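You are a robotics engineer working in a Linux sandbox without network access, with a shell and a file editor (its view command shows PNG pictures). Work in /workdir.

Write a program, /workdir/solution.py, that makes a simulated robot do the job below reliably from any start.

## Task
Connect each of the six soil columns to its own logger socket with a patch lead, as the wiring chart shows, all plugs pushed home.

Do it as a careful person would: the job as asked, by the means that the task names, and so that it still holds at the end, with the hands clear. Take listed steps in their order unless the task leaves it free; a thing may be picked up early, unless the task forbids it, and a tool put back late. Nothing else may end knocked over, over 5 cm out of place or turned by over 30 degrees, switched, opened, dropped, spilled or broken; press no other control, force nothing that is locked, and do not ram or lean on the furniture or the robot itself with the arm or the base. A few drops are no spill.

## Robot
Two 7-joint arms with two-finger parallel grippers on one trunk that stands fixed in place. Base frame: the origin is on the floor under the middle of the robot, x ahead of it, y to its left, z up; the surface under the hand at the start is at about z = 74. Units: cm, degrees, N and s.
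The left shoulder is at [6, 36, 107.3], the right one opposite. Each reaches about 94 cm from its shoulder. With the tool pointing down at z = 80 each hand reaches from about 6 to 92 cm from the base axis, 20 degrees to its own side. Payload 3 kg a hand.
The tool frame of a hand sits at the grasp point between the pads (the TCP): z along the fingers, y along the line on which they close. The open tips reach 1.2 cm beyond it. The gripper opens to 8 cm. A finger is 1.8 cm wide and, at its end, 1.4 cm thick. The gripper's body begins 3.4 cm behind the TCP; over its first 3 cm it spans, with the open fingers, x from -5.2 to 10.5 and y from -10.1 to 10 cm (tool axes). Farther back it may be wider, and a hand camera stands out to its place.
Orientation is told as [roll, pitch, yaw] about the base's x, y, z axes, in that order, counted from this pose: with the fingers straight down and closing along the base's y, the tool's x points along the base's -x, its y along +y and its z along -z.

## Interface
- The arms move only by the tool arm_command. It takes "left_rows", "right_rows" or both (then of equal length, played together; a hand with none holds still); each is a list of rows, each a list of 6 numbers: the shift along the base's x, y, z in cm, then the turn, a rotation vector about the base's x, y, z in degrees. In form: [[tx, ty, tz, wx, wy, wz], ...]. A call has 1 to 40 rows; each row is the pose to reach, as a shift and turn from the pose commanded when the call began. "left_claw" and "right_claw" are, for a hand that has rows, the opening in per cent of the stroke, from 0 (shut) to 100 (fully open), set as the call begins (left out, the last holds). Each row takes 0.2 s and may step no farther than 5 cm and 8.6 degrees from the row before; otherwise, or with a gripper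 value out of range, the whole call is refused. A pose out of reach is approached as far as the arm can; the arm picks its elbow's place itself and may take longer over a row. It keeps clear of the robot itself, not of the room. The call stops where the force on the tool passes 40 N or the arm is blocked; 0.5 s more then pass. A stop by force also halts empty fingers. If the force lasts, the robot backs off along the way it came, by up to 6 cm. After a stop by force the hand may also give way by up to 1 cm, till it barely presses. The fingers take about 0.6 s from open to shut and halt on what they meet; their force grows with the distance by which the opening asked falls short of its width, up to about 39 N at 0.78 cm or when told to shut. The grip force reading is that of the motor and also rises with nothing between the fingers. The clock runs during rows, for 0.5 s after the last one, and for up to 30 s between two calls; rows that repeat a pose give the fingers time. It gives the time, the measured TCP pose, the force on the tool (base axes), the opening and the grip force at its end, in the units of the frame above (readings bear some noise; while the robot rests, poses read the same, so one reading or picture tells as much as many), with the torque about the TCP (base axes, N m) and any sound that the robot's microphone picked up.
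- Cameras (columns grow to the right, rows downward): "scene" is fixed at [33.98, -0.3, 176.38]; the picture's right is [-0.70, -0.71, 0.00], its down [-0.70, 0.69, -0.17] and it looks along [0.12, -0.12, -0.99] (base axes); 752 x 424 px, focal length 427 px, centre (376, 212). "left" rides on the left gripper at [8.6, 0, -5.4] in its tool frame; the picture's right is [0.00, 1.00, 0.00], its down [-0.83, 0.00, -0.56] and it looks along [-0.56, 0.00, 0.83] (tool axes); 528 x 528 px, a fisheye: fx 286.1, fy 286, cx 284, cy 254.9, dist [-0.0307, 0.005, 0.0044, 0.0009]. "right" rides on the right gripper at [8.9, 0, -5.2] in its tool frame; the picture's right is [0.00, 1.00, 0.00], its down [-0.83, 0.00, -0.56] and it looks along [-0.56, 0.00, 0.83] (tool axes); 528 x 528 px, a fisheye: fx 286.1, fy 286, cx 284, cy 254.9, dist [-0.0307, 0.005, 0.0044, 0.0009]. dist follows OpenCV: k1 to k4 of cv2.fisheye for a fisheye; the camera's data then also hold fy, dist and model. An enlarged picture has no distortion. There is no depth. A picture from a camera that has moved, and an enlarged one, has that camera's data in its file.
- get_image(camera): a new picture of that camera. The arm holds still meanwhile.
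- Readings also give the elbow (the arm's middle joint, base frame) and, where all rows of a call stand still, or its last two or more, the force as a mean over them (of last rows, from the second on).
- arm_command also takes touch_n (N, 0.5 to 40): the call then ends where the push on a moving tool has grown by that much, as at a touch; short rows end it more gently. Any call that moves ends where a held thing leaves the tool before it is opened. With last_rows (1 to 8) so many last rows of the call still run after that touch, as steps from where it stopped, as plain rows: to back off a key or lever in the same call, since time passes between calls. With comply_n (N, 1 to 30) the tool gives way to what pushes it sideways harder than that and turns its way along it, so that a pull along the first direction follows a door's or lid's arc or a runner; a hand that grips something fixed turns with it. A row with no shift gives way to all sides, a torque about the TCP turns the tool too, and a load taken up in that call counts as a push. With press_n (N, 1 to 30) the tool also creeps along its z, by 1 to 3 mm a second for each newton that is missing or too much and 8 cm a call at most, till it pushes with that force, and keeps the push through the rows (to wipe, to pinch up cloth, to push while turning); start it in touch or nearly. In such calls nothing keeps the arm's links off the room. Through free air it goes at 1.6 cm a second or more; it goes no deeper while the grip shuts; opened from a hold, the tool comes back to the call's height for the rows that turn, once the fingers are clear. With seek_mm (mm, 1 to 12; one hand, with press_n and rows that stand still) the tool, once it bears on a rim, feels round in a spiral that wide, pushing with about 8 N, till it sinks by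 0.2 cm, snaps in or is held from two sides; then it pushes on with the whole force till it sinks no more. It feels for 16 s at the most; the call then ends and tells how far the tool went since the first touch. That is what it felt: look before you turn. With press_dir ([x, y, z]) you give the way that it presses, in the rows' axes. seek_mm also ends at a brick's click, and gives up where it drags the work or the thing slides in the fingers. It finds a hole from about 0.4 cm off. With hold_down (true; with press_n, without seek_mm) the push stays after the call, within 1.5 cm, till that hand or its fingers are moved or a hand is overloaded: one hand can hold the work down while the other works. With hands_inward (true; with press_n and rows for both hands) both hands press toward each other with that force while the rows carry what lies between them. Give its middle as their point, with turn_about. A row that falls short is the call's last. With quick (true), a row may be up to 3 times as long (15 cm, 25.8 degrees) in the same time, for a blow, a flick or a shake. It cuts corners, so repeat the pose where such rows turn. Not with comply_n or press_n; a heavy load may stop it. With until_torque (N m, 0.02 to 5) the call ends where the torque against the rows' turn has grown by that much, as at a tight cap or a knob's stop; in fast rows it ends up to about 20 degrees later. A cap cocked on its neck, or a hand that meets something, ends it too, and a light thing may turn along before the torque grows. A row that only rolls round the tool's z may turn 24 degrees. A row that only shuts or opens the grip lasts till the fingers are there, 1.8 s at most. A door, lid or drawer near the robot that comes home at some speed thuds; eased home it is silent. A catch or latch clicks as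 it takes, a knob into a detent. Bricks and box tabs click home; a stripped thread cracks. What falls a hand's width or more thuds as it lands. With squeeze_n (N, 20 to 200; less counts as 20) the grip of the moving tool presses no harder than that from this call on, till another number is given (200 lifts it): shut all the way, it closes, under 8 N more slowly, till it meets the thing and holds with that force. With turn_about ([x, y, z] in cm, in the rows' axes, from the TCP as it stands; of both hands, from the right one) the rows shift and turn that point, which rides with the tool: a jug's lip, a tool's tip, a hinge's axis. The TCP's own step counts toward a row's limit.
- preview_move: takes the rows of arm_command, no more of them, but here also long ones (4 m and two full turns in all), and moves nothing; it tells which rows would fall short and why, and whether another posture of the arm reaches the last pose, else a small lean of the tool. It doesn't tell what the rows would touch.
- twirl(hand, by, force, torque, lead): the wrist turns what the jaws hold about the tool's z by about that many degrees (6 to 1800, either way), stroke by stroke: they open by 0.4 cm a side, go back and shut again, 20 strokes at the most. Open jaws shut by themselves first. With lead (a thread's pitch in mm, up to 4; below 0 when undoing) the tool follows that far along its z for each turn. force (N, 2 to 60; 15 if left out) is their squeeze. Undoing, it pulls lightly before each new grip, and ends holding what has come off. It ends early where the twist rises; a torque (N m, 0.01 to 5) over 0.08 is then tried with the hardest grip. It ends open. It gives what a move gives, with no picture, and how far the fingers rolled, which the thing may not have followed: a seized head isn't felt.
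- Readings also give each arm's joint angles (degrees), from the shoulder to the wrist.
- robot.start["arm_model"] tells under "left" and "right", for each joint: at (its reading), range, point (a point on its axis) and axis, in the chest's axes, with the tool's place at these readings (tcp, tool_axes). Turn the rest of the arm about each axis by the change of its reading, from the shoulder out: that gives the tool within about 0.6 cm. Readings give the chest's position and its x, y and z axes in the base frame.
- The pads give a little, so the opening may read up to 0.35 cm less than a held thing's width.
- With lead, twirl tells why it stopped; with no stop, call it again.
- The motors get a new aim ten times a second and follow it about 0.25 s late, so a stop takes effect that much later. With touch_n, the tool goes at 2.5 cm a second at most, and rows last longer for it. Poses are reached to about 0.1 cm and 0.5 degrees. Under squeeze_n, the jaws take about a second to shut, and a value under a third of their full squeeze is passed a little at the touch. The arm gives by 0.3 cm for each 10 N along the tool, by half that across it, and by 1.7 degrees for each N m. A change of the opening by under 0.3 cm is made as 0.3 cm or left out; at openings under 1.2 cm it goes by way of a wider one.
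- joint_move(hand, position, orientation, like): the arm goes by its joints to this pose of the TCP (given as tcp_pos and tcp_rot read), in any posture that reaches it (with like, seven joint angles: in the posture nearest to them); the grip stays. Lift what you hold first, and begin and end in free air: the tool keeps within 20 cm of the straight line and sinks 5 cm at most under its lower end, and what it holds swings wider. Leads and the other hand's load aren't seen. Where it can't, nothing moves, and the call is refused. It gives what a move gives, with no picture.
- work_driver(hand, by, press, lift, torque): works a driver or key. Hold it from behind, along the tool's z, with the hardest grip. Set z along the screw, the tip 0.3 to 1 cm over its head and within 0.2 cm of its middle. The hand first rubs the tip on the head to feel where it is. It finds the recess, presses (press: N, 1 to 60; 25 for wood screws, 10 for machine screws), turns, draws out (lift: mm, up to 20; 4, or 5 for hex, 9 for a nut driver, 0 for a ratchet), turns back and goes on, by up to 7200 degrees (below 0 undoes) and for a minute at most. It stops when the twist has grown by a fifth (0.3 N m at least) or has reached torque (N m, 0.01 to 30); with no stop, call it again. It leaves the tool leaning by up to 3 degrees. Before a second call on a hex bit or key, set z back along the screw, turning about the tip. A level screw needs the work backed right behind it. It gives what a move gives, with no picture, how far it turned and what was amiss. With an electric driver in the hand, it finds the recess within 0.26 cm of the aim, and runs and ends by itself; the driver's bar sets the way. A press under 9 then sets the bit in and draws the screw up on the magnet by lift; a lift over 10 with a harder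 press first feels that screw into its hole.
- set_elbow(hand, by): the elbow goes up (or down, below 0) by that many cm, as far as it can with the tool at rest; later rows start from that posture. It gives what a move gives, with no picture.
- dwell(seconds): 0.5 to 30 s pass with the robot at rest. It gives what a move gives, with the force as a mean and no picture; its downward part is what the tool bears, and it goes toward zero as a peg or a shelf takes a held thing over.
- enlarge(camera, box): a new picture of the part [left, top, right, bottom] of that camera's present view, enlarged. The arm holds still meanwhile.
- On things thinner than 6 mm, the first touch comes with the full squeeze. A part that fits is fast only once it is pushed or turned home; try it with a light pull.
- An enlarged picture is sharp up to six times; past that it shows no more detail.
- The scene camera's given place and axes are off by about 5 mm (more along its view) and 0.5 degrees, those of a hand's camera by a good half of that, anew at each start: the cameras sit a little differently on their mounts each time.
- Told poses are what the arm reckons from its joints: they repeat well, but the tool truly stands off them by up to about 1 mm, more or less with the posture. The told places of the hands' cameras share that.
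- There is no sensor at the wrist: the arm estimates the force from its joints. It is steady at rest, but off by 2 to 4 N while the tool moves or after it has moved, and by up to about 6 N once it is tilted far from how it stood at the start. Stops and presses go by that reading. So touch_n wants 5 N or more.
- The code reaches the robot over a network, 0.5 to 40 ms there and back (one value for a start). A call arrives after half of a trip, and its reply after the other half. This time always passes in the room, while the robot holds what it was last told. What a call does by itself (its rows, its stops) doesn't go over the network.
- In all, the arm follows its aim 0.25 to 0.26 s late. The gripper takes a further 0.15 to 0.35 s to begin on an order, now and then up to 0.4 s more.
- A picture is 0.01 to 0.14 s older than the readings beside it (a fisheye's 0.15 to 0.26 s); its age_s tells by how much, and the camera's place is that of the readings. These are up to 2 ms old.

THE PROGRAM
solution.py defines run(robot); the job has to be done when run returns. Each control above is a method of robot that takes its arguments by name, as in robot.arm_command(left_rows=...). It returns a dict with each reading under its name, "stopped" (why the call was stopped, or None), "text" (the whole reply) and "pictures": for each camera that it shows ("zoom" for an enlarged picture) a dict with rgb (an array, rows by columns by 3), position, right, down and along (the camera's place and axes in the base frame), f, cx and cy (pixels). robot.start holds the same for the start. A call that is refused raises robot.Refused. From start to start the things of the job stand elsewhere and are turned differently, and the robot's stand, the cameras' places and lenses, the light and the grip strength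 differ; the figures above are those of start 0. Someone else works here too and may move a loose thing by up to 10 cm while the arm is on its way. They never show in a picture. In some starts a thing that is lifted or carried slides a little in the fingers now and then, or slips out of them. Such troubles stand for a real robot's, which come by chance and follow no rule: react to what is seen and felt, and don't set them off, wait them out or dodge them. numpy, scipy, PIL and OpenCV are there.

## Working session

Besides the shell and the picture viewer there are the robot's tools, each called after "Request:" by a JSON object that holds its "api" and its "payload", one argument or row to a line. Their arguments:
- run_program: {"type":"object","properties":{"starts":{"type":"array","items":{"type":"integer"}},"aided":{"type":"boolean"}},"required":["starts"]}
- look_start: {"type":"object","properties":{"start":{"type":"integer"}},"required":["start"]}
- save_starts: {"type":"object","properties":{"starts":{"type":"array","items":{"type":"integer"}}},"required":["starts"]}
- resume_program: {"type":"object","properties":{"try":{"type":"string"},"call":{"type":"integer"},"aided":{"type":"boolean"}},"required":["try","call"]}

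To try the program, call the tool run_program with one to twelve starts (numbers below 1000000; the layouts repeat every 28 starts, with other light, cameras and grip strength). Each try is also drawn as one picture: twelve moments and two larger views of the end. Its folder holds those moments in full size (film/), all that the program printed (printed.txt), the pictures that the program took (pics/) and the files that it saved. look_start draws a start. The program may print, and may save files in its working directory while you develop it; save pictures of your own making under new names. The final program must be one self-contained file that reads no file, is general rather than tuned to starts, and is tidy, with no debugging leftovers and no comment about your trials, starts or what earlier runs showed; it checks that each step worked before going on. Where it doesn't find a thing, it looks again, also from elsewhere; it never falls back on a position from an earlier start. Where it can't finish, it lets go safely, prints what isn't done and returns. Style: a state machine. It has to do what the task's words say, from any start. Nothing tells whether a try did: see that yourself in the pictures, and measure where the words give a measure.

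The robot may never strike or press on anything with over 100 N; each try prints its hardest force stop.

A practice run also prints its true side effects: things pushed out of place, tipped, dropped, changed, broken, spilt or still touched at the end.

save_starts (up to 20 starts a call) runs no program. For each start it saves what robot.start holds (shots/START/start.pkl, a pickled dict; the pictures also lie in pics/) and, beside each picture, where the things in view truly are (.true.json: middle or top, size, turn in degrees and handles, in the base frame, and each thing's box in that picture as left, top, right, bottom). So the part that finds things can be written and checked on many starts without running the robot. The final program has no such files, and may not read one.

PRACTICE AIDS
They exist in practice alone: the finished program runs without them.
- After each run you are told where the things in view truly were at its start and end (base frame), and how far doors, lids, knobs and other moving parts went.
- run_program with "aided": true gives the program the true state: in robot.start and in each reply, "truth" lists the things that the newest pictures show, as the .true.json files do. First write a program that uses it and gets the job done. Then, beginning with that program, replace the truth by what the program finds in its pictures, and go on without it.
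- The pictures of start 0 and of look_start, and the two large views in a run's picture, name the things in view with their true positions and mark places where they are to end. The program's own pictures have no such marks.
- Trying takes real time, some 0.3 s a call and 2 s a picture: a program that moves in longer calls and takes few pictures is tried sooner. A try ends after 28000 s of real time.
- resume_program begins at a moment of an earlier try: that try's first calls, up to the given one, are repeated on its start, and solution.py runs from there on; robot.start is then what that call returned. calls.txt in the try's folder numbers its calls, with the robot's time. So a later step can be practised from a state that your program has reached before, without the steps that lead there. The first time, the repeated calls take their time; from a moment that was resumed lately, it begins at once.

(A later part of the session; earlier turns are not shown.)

```bash
cd /workdir && cp solution.py solution_final_candidate1.py && sed -n 1,520p solution.py
```

```text
"""Wire six soil columns to a logger with patch leads, as the wiring chart shows.

Lengths are in cm, angles in degrees. The rig frame has its origin on the bench under the
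middle of the logger's face, u into the rig, v to the left and w up.
"""
from collections import Counter, namedtuple
from itertools import product

import cv2
import numpy as np
from scipy import ndimage
from scipy.optimize import least_squares, linear_sum_assignment, minimize
from scipy.spatial import cKDTree
from scipy.spatial.transform import Rotation

BENCH_Z, BENCH_EDGE_U = 74.0, -31.0
UP = np.array([0.0, 0.0, 1.0])

# The rig: logger sockets 1 to 6, then the columns' sockets from left to right.
SOCKET_V = np.array([9.25, 5.55, 1.85, -1.85, -5.55, -9.25, 35.0, 26.5, 18.0, -18.0, -26.5, -35.0])
SOCKET_W = 4.5
COLUMN_SOCKETS = range(6, 12)
LOGGER_DEPTH, LOGGER_HALF_WIDTH, LOGGER_HEIGHT = 9.0, 12.0, 9.0
COLUMN_U, COLUMN_RADIUS, COLUMN_HEIGHT, SOIL_HEIGHT = 5.7, 3.3, 16.5, 14.25
SWATCH_U, SWATCH_W, SWATCH_PITCH, CHART_LEAN = 17.7, 10.85, 6.4, 30.0

# A plug, measured from the middle of its square body.
BODY_HALF_LENGTH, BODY_HALF_WIDTH, PIN_LENGTH, BOOT_LENGTH = 1.3, 0.6, 1.4, 1.0
SEATED_U = -0.97  # where that middle stands when the plug is home
PLUG_PITCHES = (0.0, -14.0, -22.0, -30.0, -40.0)  # at which a plug may rest on the bench
LEAD_LENGTH, LEG_LENGTH = 52.0, 24.0  # a lead is springy and keeps a bend between two straight legs
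LEAD_HUES = {"red": 358.0, "orange": 26.0, "yellow": 52.0, "green": 135.0, "blue": 226.0, "purple": 268.0}
GREY_TINT = 0.2 * np.exp(1j * np.radians(215.0))

# The hand.
FINGER_HALF_WIDTH, FINGER_THICKNESS, FINGER_REACH, FULL_GAP = 0.9, 1.4, 1.18, 8.0
SIDE = {"left": 1, "right": -1}
SHOULDER = np.array([6.0, 36.0, 107.3])
WRIST_BACK, WRIST_OFFSET, ARM_LENGTH, OUT_OF_REACH = 20.7, 8.8, 69.5, 200.0
NATURAL_POSTURE = [0.0, 10.0, 0.0, 115.0, 0.0, 65.0, 0.0]
PARK = np.array([40.0, 50.0, 108.0])
CRUISE_Z = BENCH_Z + 18.0
GRIP_TILT, GRIP_BACK = 22.0, 0.95  # so held, a plug goes home before the hand meets the rig
OPEN_GAP = 2.3
FLAT_PLUG_GAPS, ANY_PLUG_GAPS = (0.95, 1.3), (0.95, 1.75)  # shut on a plug's faces, or maybe across its edges
RUN_UP = 8.0  # a whole lead is laid down with this much drag, or a leg may buckle aside
RELEASE_HEIGHT = 1.4  # of the fingertips, which then open over whatever lies on the bench
GUARD_N, SEEK_N, SEATED_N = 10.0, 29.0, 15.0
PUSH_DEPTH, PUSH_GAIN = 0.7, 0.06  # how far the arm's aim runs ahead of a plug, and how that grows push by push
ENTRY_PITCH = 1.5  # nose up, since the wrist gives under the push

Pose = namedtuple("Pose", "xyz yaw tilt")
Plug = namedtuple("Plug", "xyz yaw score pitch", defaults=(1.0, 0.0))
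Spot = namedtuple("Spot", "xyz yaw length")
CableGrip = namedtuple("CableGrip", "hand pose gap spot trailing by_bend")


class Setback(Exception):
    """A step did not work out; the job goes on from a fresh look at the bench."""


def heard(reply, sound):
    return any(line.startswith("heard") and sound in line for line in reply["text"].splitlines())


def heading(yaw):
    return np.array([np.cos(np.radians(yaw)), np.sin(np.radians(yaw)), 0.0])


def direction(yaw, pitch):
    return np.cos(np.radians(pitch)) * heading(yaw) + np.sin(np.radians(pitch)) * UP


def bearing(vector):
    return np.degrees(np.arctan2(vector[1], vector[0]))


def wrap(angle):
    return (angle + 180.0) % 360.0 - 180.0


def tool_axes(yaw, tilt, roll=0.0):
    """Tool axes (columns) with the fingers tilted from straight down toward the heading."""
    return Rotation.from_euler("xyz", [roll, -tilt, yaw], degrees=True).as_matrix() * [-1.0, 1.0, -1.0]


def tip_drop(tilt):
    """How far the lowest edge of the fingertips lies under the TCP."""
    return FINGER_REACH * np.cos(np.radians(tilt)) + FINGER_HALF_WIDTH * abs(np.sin(np.radians(tilt)))


class View:
    """A picture with its camera model."""

    def __init__(self, picture, shift=0.0):
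        self.rgb = picture["rgb"].astype(np.float32)
        self.position = np.array(picture["position"], float) + shift
        left, _, right = np.linalg.svd(np.array([picture["right"], picture["down"], picture["along"]], float).T)
        self.axes = left @ right
        self.focal = np.array([picture["f"], picture.get("fy", picture["f"])])
        self.centre = np.array([picture["cx"], picture["cy"]])
        self.dist = np.array(picture["dist"]) if picture.get("model") == "fisheye" else None

    def project(self, points):
        local = (np.asarray(points, float) - self.position) @ self.axes
        if self.dist is None:
            return self.centre + self.focal * local[..., :2] / np.maximum(local[..., 2:], 1e-3)
        radius = np.hypot(local[..., 0], local[..., 1]) + 1e-9
        angle = np.arctan2(radius, local[..., 2])
        bent = angle * np.polyval(np.r_[self.dist[::-1], 1.0], angle ** 2)
        return self.centre + self.focal * local[..., :2] * (bent / radius)[..., None]

    def colours(self, points):
        return sample(self.rgb, self.project(points))


def sample(image, pixels):
    """Interpolated image values at a two-dimensional array of pixel positions; zero outside."""
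    pixels = np.clip(pixels, -1e4, 1e4).astype(np.float32)
    return cv2.remap(image, pixels[..., 0], pixels[..., 1], cv2.INTER_LINEAR)


def grid(origin, row_axis, row_span, column_axis, column_span, cell):
    """Points of a plane patch, as an array of rows by columns."""
    rows = np.arange(row_span[0], row_span[1] + cell / 2, cell)
    columns = np.arange(column_span[0], column_span[1] + cell / 2, cell)
    return origin + rows[:, None, None] * row_axis + columns[None, :, None] * column_axis


class Hand:
    """One arm: moves in terms of position, heading and tilt, and takes calibrated pictures."""

    def __init__(self, robot, name):
        self.robot, self.name, self.side = robot, name, SIDE[name]
        self.shoulder = SHOULDER * [1, self.side, 1]
        self.mount_error = np.zeros(3)
        self.white = None
        self.shut = self.heard_pop = False
        self.yaw = 0.0
        self.read(robot.start)

    def read(self, reply):
        roll, pitch, yaw = reply[self.name + "_tcp_rot"]
        self.xyz = np.array(reply[self.name + "_tcp_pos"], float)
        self.axes = tool_axes(yaw, -pitch, roll)
        self.yaw += wrap(yaw - self.yaw)
        self.tilt = -pitch
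        self.gap = reply[self.name + "_finger_gap"]
        self.force = np.array(reply[self.name + "_ft_force"], float)
        self.joints = reply[self.name + "_joint angles"]
        self.stopped = bool(reply["stopped"])
        self.heard_pop |= heard(reply, "pop")

    @property
    def pose(self):
        return Pose(self.xyz, self.yaw, self.tilt)

    def twist(self, pose):
        """How far the heading of a pose lies from the middle of the wrist's range."""
        return wrap(pose.yaw - bearing(pose.xyz - self.shoulder) + 45.0 * self.side)

    def unwound(self, pose):
        """The same pose with its heading inside the range that the wrist can turn through."""
        middle = bearing(pose.xyz - self.shoulder) - 45.0 * self.side
        return pose._replace(yaw=middle + self.twist(pose))

    def strain(self, *poses):
        """How awkward the worst of these poses is: the arm's extension, plus penalties."""
        def strain_at(pose):
            along = direction(pose.yaw, pose.tilt - 90.0)
            arm = pose.xyz - WRIST_BACK * along - self.shoulder
            extension = np.hypot(arm @ along, np.linalg.norm(arm - (arm @ along) * along) - WRIST_OFFSET)
            twist = self.twist(pose) * self.side
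            folded = twist > 0.0 and pose.tilt > 5.0 and np.linalg.norm((pose.xyz - self.shoulder)[:2]) < 46.0
            return (max(extension, 50.0) + 0.3 * max(abs(twist) - 110.0, 0.0) + 25.0 * folded
                    + OUT_OF_REACH * (extension > ARM_LENGTH))

        return max(map(strain_at, poses))

    def rows_to(self, poses):
        turns = [Rotation.from_matrix(tool_axes(pose.yaw, pose.tilt) @ self.axes.T) for pose in poses]
        return [np.r_[pose.xyz - self.xyz, turn.as_rotvec(degrees=True)].tolist() for pose, turn in zip(poses, turns)]

    def path(self, waypoints, step, turn):
        poses, last = [], self.pose
        for goal in waypoints:
            angle = np.hypot(goal.yaw - last.yaw, goal.tilt - last.tilt)
            count = int(np.ceil(max(np.linalg.norm(goal.xyz - last.xyz) / step, angle / turn, 1e-6)))
            poses += [Pose(*(a + (b - a) * (k + 1) / count for a, b in zip(last, goal))) for k in range(count)]
            last = goal
        return poses

    def command(self, rows, gap=None, **options):
        options[self.name + "_rows"] = rows
        if gap is not None:
            self.shut = gap == 0.0
            options[self.name + "_claw"] = float(np.clip(100.0 * gap / FULL_GAP, 0.0, 100.0))
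        reply = self.robot.arm_command(**options)
        self.read(reply)
        return reply

    def move(self, *waypoints, step=4.0, turn=7.5, gap=None, **options):
        """Pass through the waypoints and come to rest; tell whether the last one was reached."""
        poses = self.path(waypoints, step, turn)
        poses += poses[-1:] * 2
        while poses:
            count = 1
            while count < min(len(poses), 40) and abs(poses[count].yaw - self.yaw) < 140.0:
                count += 1
            if self.command(self.rows_to(poses[:count]), gap, **options)["stopped"]:
                return False
            if np.linalg.norm(self.xyz - poses[count - 1].xyz) > 0.8:
                return False
            poses = poses[count:]
        return abs(self.yaw - waypoints[-1].yaw) < 3.0

    def go(self, *waypoints, **options):
        if not self.move(*waypoints, **options):
            raise Setback(f"the {self.name} hand did not get to {np.round(waypoints[-1].xyz, 1)}")

    def travel(self, goal, gap=None):
        """Go to a pose empty-handed, by way of a height that clears the columns; below that, feel the way."""
        height = max(CRUISE_Z, min(self.xyz[2], goal.xyz[2]))
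        over = [pose._replace(xyz=np.r_[pose.xyz[:2], max(pose.xyz[2], height)]) for pose in (self.pose, goal)]
        if np.linalg.norm((goal.xyz - self.xyz)[:2]) < 3.0 and abs(goal.yaw - self.yaw) < 20.0:
            over = []
        if goal.xyz[2] >= CRUISE_Z:
            return self.move(*over, goal, gap=gap)
        return (not over or self.move(*over, gap=gap)) and self.move(goal, gap=gap, touch_n=GUARD_N)

    def straighten(self, pose):
        """Go by the joints to a pose high over the bench, which puts a wandering elbow back."""
        self.read(self.robot.joint_move(hand=self.name, position=pose.xyz.tolist(), like=NATURAL_POSTURE,
                                        orientation=[0.0, -float(pose.tilt), float(wrap(pose.yaw))]))
        self.yaw = wrap(self.yaw)

    def retire(self, pose):
        """Travel to a pose high over the bench and end there in the arm's natural posture."""
        arrived = np.linalg.norm(pose.xyz - self.xyz) < 0.5 and abs(pose.yaw - self.yaw) < 3.0 or self.travel(pose)
        if not arrived and self.stopped:
            raise Setback(f"something holds the {self.name} hand back")
        if not arrived or max(abs(self.joints[2]), abs(self.joints[4])) > 40.0:
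            self.straighten(pose)

    def park(self):
        self.retire(Pose(PARK * [1, self.side, 1], 0.0, 0.0))

    def shifted(self, shift):
        return Pose(self.xyz + shift, self.yaw, self.tilt)

    def hover(self, height):
        """Go up or down, as far as nothing resists, till the fingertips are that far over the bench."""
        rise = BENCH_Z + height + tip_drop(self.tilt) - self.xyz[2]
        if abs(rise) > 0.3:
            self.move(self.shifted(rise * UP), touch_n=GUARD_N)

    def set_gap(self, gap):
        self.command([[0.0] * 6] * 6, gap)

    def look(self, box=None):
        if box is None:
            picture = self.robot.get_image(camera=self.name)["pictures"][self.name]
        else:
            picture = self.robot.enlarge(camera=self.name, box=[int(round(b)) for b in box])["pictures"]["zoom"]
        return View(picture, self.axes @ self.mount_error)

    def pixel_of(self, point):
        """Where a point would show in this hand's plain picture now."""
        start = self.robot.start
        roll, pitch, yaw = start[self.name + "_tcp_rot"]
        local = (point - self.xyz) @ self.axes - self.mount_error
        return View(start["pictures"][self.name]).project(
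            start[self.name + "_tcp_pos"] + tool_axes(yaw, -pitch, roll) @ local)

    def look_closely(self, point, half_size):
        """An enlarged picture round a point, half_size pixels of the plain picture to each side."""
        size = self.robot.start["pictures"][self.name]["rgb"].shape[0]
        middle = np.clip(self.pixel_of(point), half_size, size - half_size)
        return self.look(np.r_[middle - half_size, middle + half_size])


def fit_outline(view, image, outline, start, spread, reaches):
    """Fit a model's outline to the places where the image falls off most steeply outward.

    outline(params) gives points on the model's edges and their outward normals in the picture.
    Returns the parameters and the share of the points that lie on an edge.
    """
    params = np.array(start, float)
    for reach in reaches:
        place, normals = outline(params)
        offsets = np.arange(-reach - 3.0, reach + 3.01, 0.5)
        pixels = view.project(place(params))
        profiles = sample(image, pixels[:, None] + offsets[None, :, None] * normals[:, None])
        fall = -ndimage.gaussian_filter1d(profiles, 2.5, axis=1, order=1, mode="nearest")[:, 6:-6]
        offsets = offsets[6:-6]
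        best = np.argmax(fall * (1.0 - 0.3 * (offsets / reach) ** 2), axis=1)
        strength = np.maximum(fall[np.arange(len(best)), best], 0.0)
        weights = np.clip(strength / (0.5 * np.median(strength) + 1e-9), 0.0, 1.0)
        targets = pixels + offsets[best, None] * normals

        def misfit(values):
            return np.sum((view.project(place(values)) - targets) * normals, axis=1)

        params = least_squares(lambda values: np.r_[weights * misfit(values), (values - start) / spread],
                               params, loss="cauchy", f_scale=max(1.0, reach / 6.0)).x
    return params, float(np.mean((np.abs(misfit(params)) < 2.0) & (weights > 0.5)))


def pad_outline(gap):
    """Points (tool frame) on the edges of the black pads as the hand's camera sees them, and outward steps."""
    points, steps = [], []
    for side in (-1.0, 1.0):
        for first, last, outward in (((0.88, 0.1, 0.87), (0.88, 0.75, 0.87), (0.0, 0.0, 1.0)),
                                     ((-0.88, -0.01, 0.7), (-0.88, -0.01, -0.45), (0.0, -1.0, 0.0)),
                                     ((-0.88, 0.1, -0.6), (-0.88, 0.7, -0.6), (0.0, 0.0, -1.0))):
            edge = (np.linspace(first, last, 12) + [0.0, gap / 2, 0.0]) * [1.0, side, 1.0]
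            points.append(edge)
            steps.append(np.tile(np.multiply(outward, [1.0, side, 1.0]), (len(edge), 1)))
    return np.vstack(points), np.vstack(steps)


def measure_mount(hand):
    """Find how far the camera sits off its told place from where it sees the open pads."""
    centre = hand.pixel_of(hand.xyz)
    view = hand.look(np.r_[centre - [160, 100], centre + [160, 80]])
    points, steps = pad_outline(hand.gap)

    def place(error):
        return hand.xyz + (points - error) @ hand.axes.T

    def outline(error):
        normals = view.project(place(error) + 0.05 * steps @ hand.axes.T) - view.project(place(error))
        return place, normals / np.linalg.norm(normals, axis=1, keepdims=True)

    darkness = -view.rgb.mean(axis=2)
    smooth = cv2.GaussianBlur(np.log(8.0 - darkness), (0, 0), 1.5)
    span = np.arange(-0.9, 0.91, 0.075)
    trials = np.stack(np.meshgrid(span, span, span), axis=-1).reshape(-1, 1, 3)
    pixels, normals = view.project(place(trials)), outline(np.zeros(3))[1]
    contrast = np.clip(sample(smooth, pixels + 3 * normals) - sample(smooth, pixels - 3 * normals), -0.8, 0.8)
    rough = trials[np.argmax(contrast.sum(axis=1)), 0]
    error, share = fit_outline(view, darkness, outline, rough, np.full(3, 1.0), (5.0, 3.0))
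    return hand.mount_error + error, share


class Rig:
    """Where the logger and the columns stand."""

    def __init__(self, origin, yaw):
        self.origin, self.yaw = np.array(origin, float), yaw
        self.axes = np.column_stack([heading(yaw), heading(yaw + 90.0), UP])
        self.inward, self.leftward = self.axes[:, 0], self.axes[:, 1]

    def point(self, u, v, w=0.0):
        return self.origin + self.axes @ [u, v, w]

    def local(self, points):
        return (points - self.origin) @ self.axes

    def socket(self, index):
        return self.point(0.0, SOCKET_V[index], SOCKET_W)

    def flat(self, point):
        """A point's place on the bench as the complex number u + iv."""
        return complex(*self.local(point)[:2])

    def seated_plug(self, index, short=0.0):
        return Plug(self.point(SEATED_U - short, SOCKET_V[index], SOCKET_W), self.yaw)

    def pose(self, u, v, w, yaw=0.0, tilt=0.0):
        return Pose(self.point(u, v, w), self.yaw + yaw, tilt)


def hand_hull():
    """Points on the outside of the hand (tool frame), fingers left out."""
    def block(xs, ys, zs):
        return np.stack(np.meshgrid(xs, ys, zs), axis=-1).reshape(-1, 3)

    across = np.linspace(-10.2, 10.2, 18)
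    turns = np.radians(np.arange(0, 360, 20))
    return np.vstack([block([-2.0, 0.0, 2.0], across, [-3.4]),
                      block([-2.7, 2.7], across, [-6.0]),
                      block([-3.2, 3.2], across, [-9.5]),
                      block([-5.2, -4.0], np.linspace(-2.2, 2.2, 5), [-4.55, -8.8]),
                      block([7.0, 8.8, 10.5], [-1.8, 0.0, 1.8], [-4.5, -8.0]),
                      np.column_stack([6.0 * np.cos(turns), 6.0 * np.sin(turns), np.full(len(turns), -11.0)])])


HAND_HULL = hand_hull()


def hand_clearance(rig, pose, plugged, gap=3.0):
    """Least distance between the hand at this pose and the rig with its plugged-in plugs."""
    fingers = [(x, y, z) for x in (-FINGER_HALF_WIDTH, FINGER_HALF_WIDTH)
               for thickness, z in ((FINGER_THICKNESS, FINGER_REACH), (2.6, -2.5))
               for y in np.linspace(-1.0, 1.0, 11) * (gap / 2 + thickness)]
    u, v, w = rig.local(pose.xyz + np.vstack([HAND_HULL, fingers]) @ tool_axes(pose.yaw, pose.tilt).T).T

    def to_block(front, middle, half_width, top):
        gaps = np.array([front - u, np.abs(v - middle) - half_width, w - top])
        return np.where(gaps.max(axis=0) > 0, np.linalg.norm(np.maximum(gaps, 0), axis=0), gaps.max(axis=0))

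    distances = [to_block(0.0, 0.0, LOGGER_HALF_WIDTH, LOGGER_HEIGHT), to_block(0.0, 0.0, 39.0, 0.4)]
    for middle in SOCKET_V[COLUMN_SOCKETS]:
        distances.append(to_block(0.0, middle, 1.7, SOCKET_W + 1.7))
        distances.append(np.maximum(np.hypot(u - COLUMN_U, v - middle) - COLUMN_RADIUS, w - COLUMN_HEIGHT))
    distances += [to_block(-3.5, SOCKET_V[index], 0.7, SOCKET_W + 0.6) for index in plugged]
    return float(np.min(distances))


def find_logger(views):
    """Rough place of the rig from the logger's green top, or None."""
    cell = 0.3
    points = grid(np.array([0.0, 0.0, BENCH_Z + LOGGER_HEIGHT]), heading(0), (30, 105), heading(90), (-60, 60), cell)
    green = np.zeros(points.shape[:2], np.float32)
    for view in views:
        hue, saturation, value = cv2.split(cv2.cvtColor(view.colours(points) / 255.0, cv2.COLOR_RGB2HSV))
        green += (hue > 135) & (hue < 195) & (saturation > 0.3) & (value > 0.12)
    offsets = grid(np.zeros(3), heading(0), (-18, 18), heading(90), (-18, 18), cell)
    best_area, best = 60.0, None
    for yaw in np.arange(-30.0, 30.1, 1.5):
        u, v = offsets @ heading(yaw), np.abs(offsets @ heading(yaw + 90.0))
        top = (u > 0) & (u < LOGGER_DEPTH) & (v < LOGGER_HALF_WIDTH)
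        rim = (u > -1.5) & (u < LOGGER_DEPTH + 1.5) & (v < LOGGER_HALF_WIDTH + 1.5)
        area = cv2.filter2D(green, -1, (2.0 * top - rim).astype(np.float32)) * cell ** 2
        index = np.unravel_index(np.argmax(area), area.shape)
        if area[index] > best_area:
            best_area, best = area[index], Rig([*points[index][:2], BENCH_Z], yaw)
    return best


def find_hole(view, rig, place, reach, ring=(0.36, 0.52)):
    """Pixel of a round dark hole in a plain face within reach of the given place, or None."""
    cell = 0.025
    span = (-reach - 0.6, reach + 0.6)
    points = grid(place, UP, span, rig.leftward, span, cell)
    grey = view.colours(points).mean(axis=2)
    if grey.min() <= 0.0:
        return None
    wide = cv2.GaussianBlur(grey, (0, 0), 0.36 / cell)
    dip = (1.0 - cv2.GaussianBlur(grey, (0, 0), 0.12 / cell) / wide) * (np.linalg.norm(points - place, axis=2) < reach)
    index = np.unravel_index(np.argmax(dip), dip.shape)
    radius = np.linalg.norm(points - points[index], axis=2)
    rim = cv2.GaussianBlur(grey, (0, 0), 0.04 / cell)[(radius > ring[0]) & (radius < ring[1])]
    if dip[index] < 0.12 or rim.std() > 0.09 * rim.mean():
        return None
    weights = np.maximum(0.88 * rim.mean() - grey, 0.0) * (radius < ring[0])
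    return view.project(np.tensordot(weights, points, 2) / weights.sum())


def fit_rig(views, rough):
    """Exact place of the rig from the socket holes in close views, or None."""
    dips = []
    for view in views:
        grey = view.rgb.mean(axis=2) + 1.0
        dips.append(np.clip(1.0 - cv2.GaussianBlur(grey, (0, 0), 1.5) / cv2.GaussianBlur(grey, (0, 0), 5.0), 0.0, 0.15))
    spans = np.arange(-2.0, 2.01, 0.1), np.arange(-4.5, 4.51, 0.1), [-0.3, 0.0, 0.3]
    shifts = np.stack(np.meshgrid(*spans), axis=-1).reshape(-1, 1, 3) @ rough.axes.T
    best_score, rig = -1.0, rough
    for yaw in rough.yaw + np.arange(-4.5, 4.51, 0.25):
        holes = np.array([Rig(rough.origin, yaw).socket(index) for index in range(12)])
        scores = sum(sample(dip, view.project(holes + shifts)).sum(axis=1) for view, dip in zip(views, dips))
        if scores.max() > best_score:
            best_score, rig = scores.max(), Rig(rough.origin + shifts[np.argmax(scores), 0], yaw)
    for reach in (0.7, 0.4):
        found = [(view, index, find_hole(view, rig, rig.socket(index), reach)) for view in views for index in range(12)
                 if np.linalg.norm(rig.socket(index) - view.position) < 33.0]
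        found = [item for item in found if item[2] is not None]
        if len({index for _, index, _ in found}) < 8:
            return None

        def misfit(params):
            return np.concatenate([view.project(Rig(params[:3], params[3]).socket(index)) - pixel
                                   for view, index, pixel in found])

        params = least_squares(misfit, np.r_[rig.origin, rig.yaw], loss="soft_l1").x
        rig = Rig(params[:3], params[3])
    return Rig([*params[:2], BENCH_Z], params[3]) if np.percentile(np.abs(misfit(params)), 80) < 3.5 else None


def bench_colour(view, rig):
    """The bench's colour in this picture; colours are judged relative to it."""
    colours = view.colours(grid(rig.origin, rig.inward, (-28, -2), rig.leftward, (-36, 36), 0.5)).reshape(-1, 3)
    return np.median(colours[colours.min(axis=1) > 25.0], axis=0)


def read_swatches(view, rig):
    """Colours of the row of six swatches on the chart, socket 1 first."""
    slope = np.sin(np.radians(CHART_LEAN)) * rig.inward + np.cos(np.radians(CHART_LEAN)) * UP
    pitch, half_width, half_height = 32, 4, 6
    best_score, best = -1.0, None
    for scale in np.arange(0.8, 1.25, 0.015):
        image = view.colours(grid(rig.point(SWATCH_U, 0.0, SWATCH_W), slope, (-10, 10), -rig.leftward, (-40, 40),
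                                  scale * SWATCH_PITCH / pitch))
        logs = np.log(image + 10.0)
        size = (2 * half_width + 1, 2 * half_height + 1)
        inside = cv2.blur(logs, size)
        uneven = np.sqrt(np.maximum(cv2.blur(logs ** 2, size) - inside ** 2, 0.0).sum(axis=2))
        beside, below = cv2.blur(logs, (3, size[1])), cv2.blur(logs, (size[0], 2))
        card = [np.roll(beside, 11, 1), np.roll(beside, -11, 1), np.roll(below, 12, 0), np.roll(below, -12, 0)]
        contrast = np.min([np.linalg.norm(inside - side, axis=2) for side in card], axis=0)
        boxed = np.clip(contrast - uneven - np.linalg.norm(card[0] - card[1], axis=2), 0.0, 0.3)
        boxed = np.sqrt(cv2.blur(boxed, (3, 3)).clip(0.0))
        for rise in np.arange(-4.0, 4.1, 0.5):
            steps = np.round(np.outer(np.arange(6) - 2.5, [rise, pitch])).astype(int)
            score = sum(np.roll(boxed, tuple(-step), (0, 1)) for step in steps)
            if score.max() > best_score:
                rows, columns = ((np.unravel_index(np.argmax(score), score.shape) + steps) % score.shape).T
                best_score, best = score.max(), cv2.blur(image, (5, 7))[rows, columns]
    return best / bench_colour(view, rig)


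def soil_colour(view, rig, index):
    middle = rig.point(COLUMN_U, SOCKET_V[index], SOIL_HEIGHT)
    top = grid(middle, rig.inward, (-1.2, 1.2), rig.leftward, (-1.2, 1.2), 0.2)
    return np.median(view.colours(top), axis=(0, 1)) / bench_colour(view, rig)


def match_soils(soils, swatches):
    """The swatch for each soil, the worst colour misfit and the margin over the next best pairing."""
```

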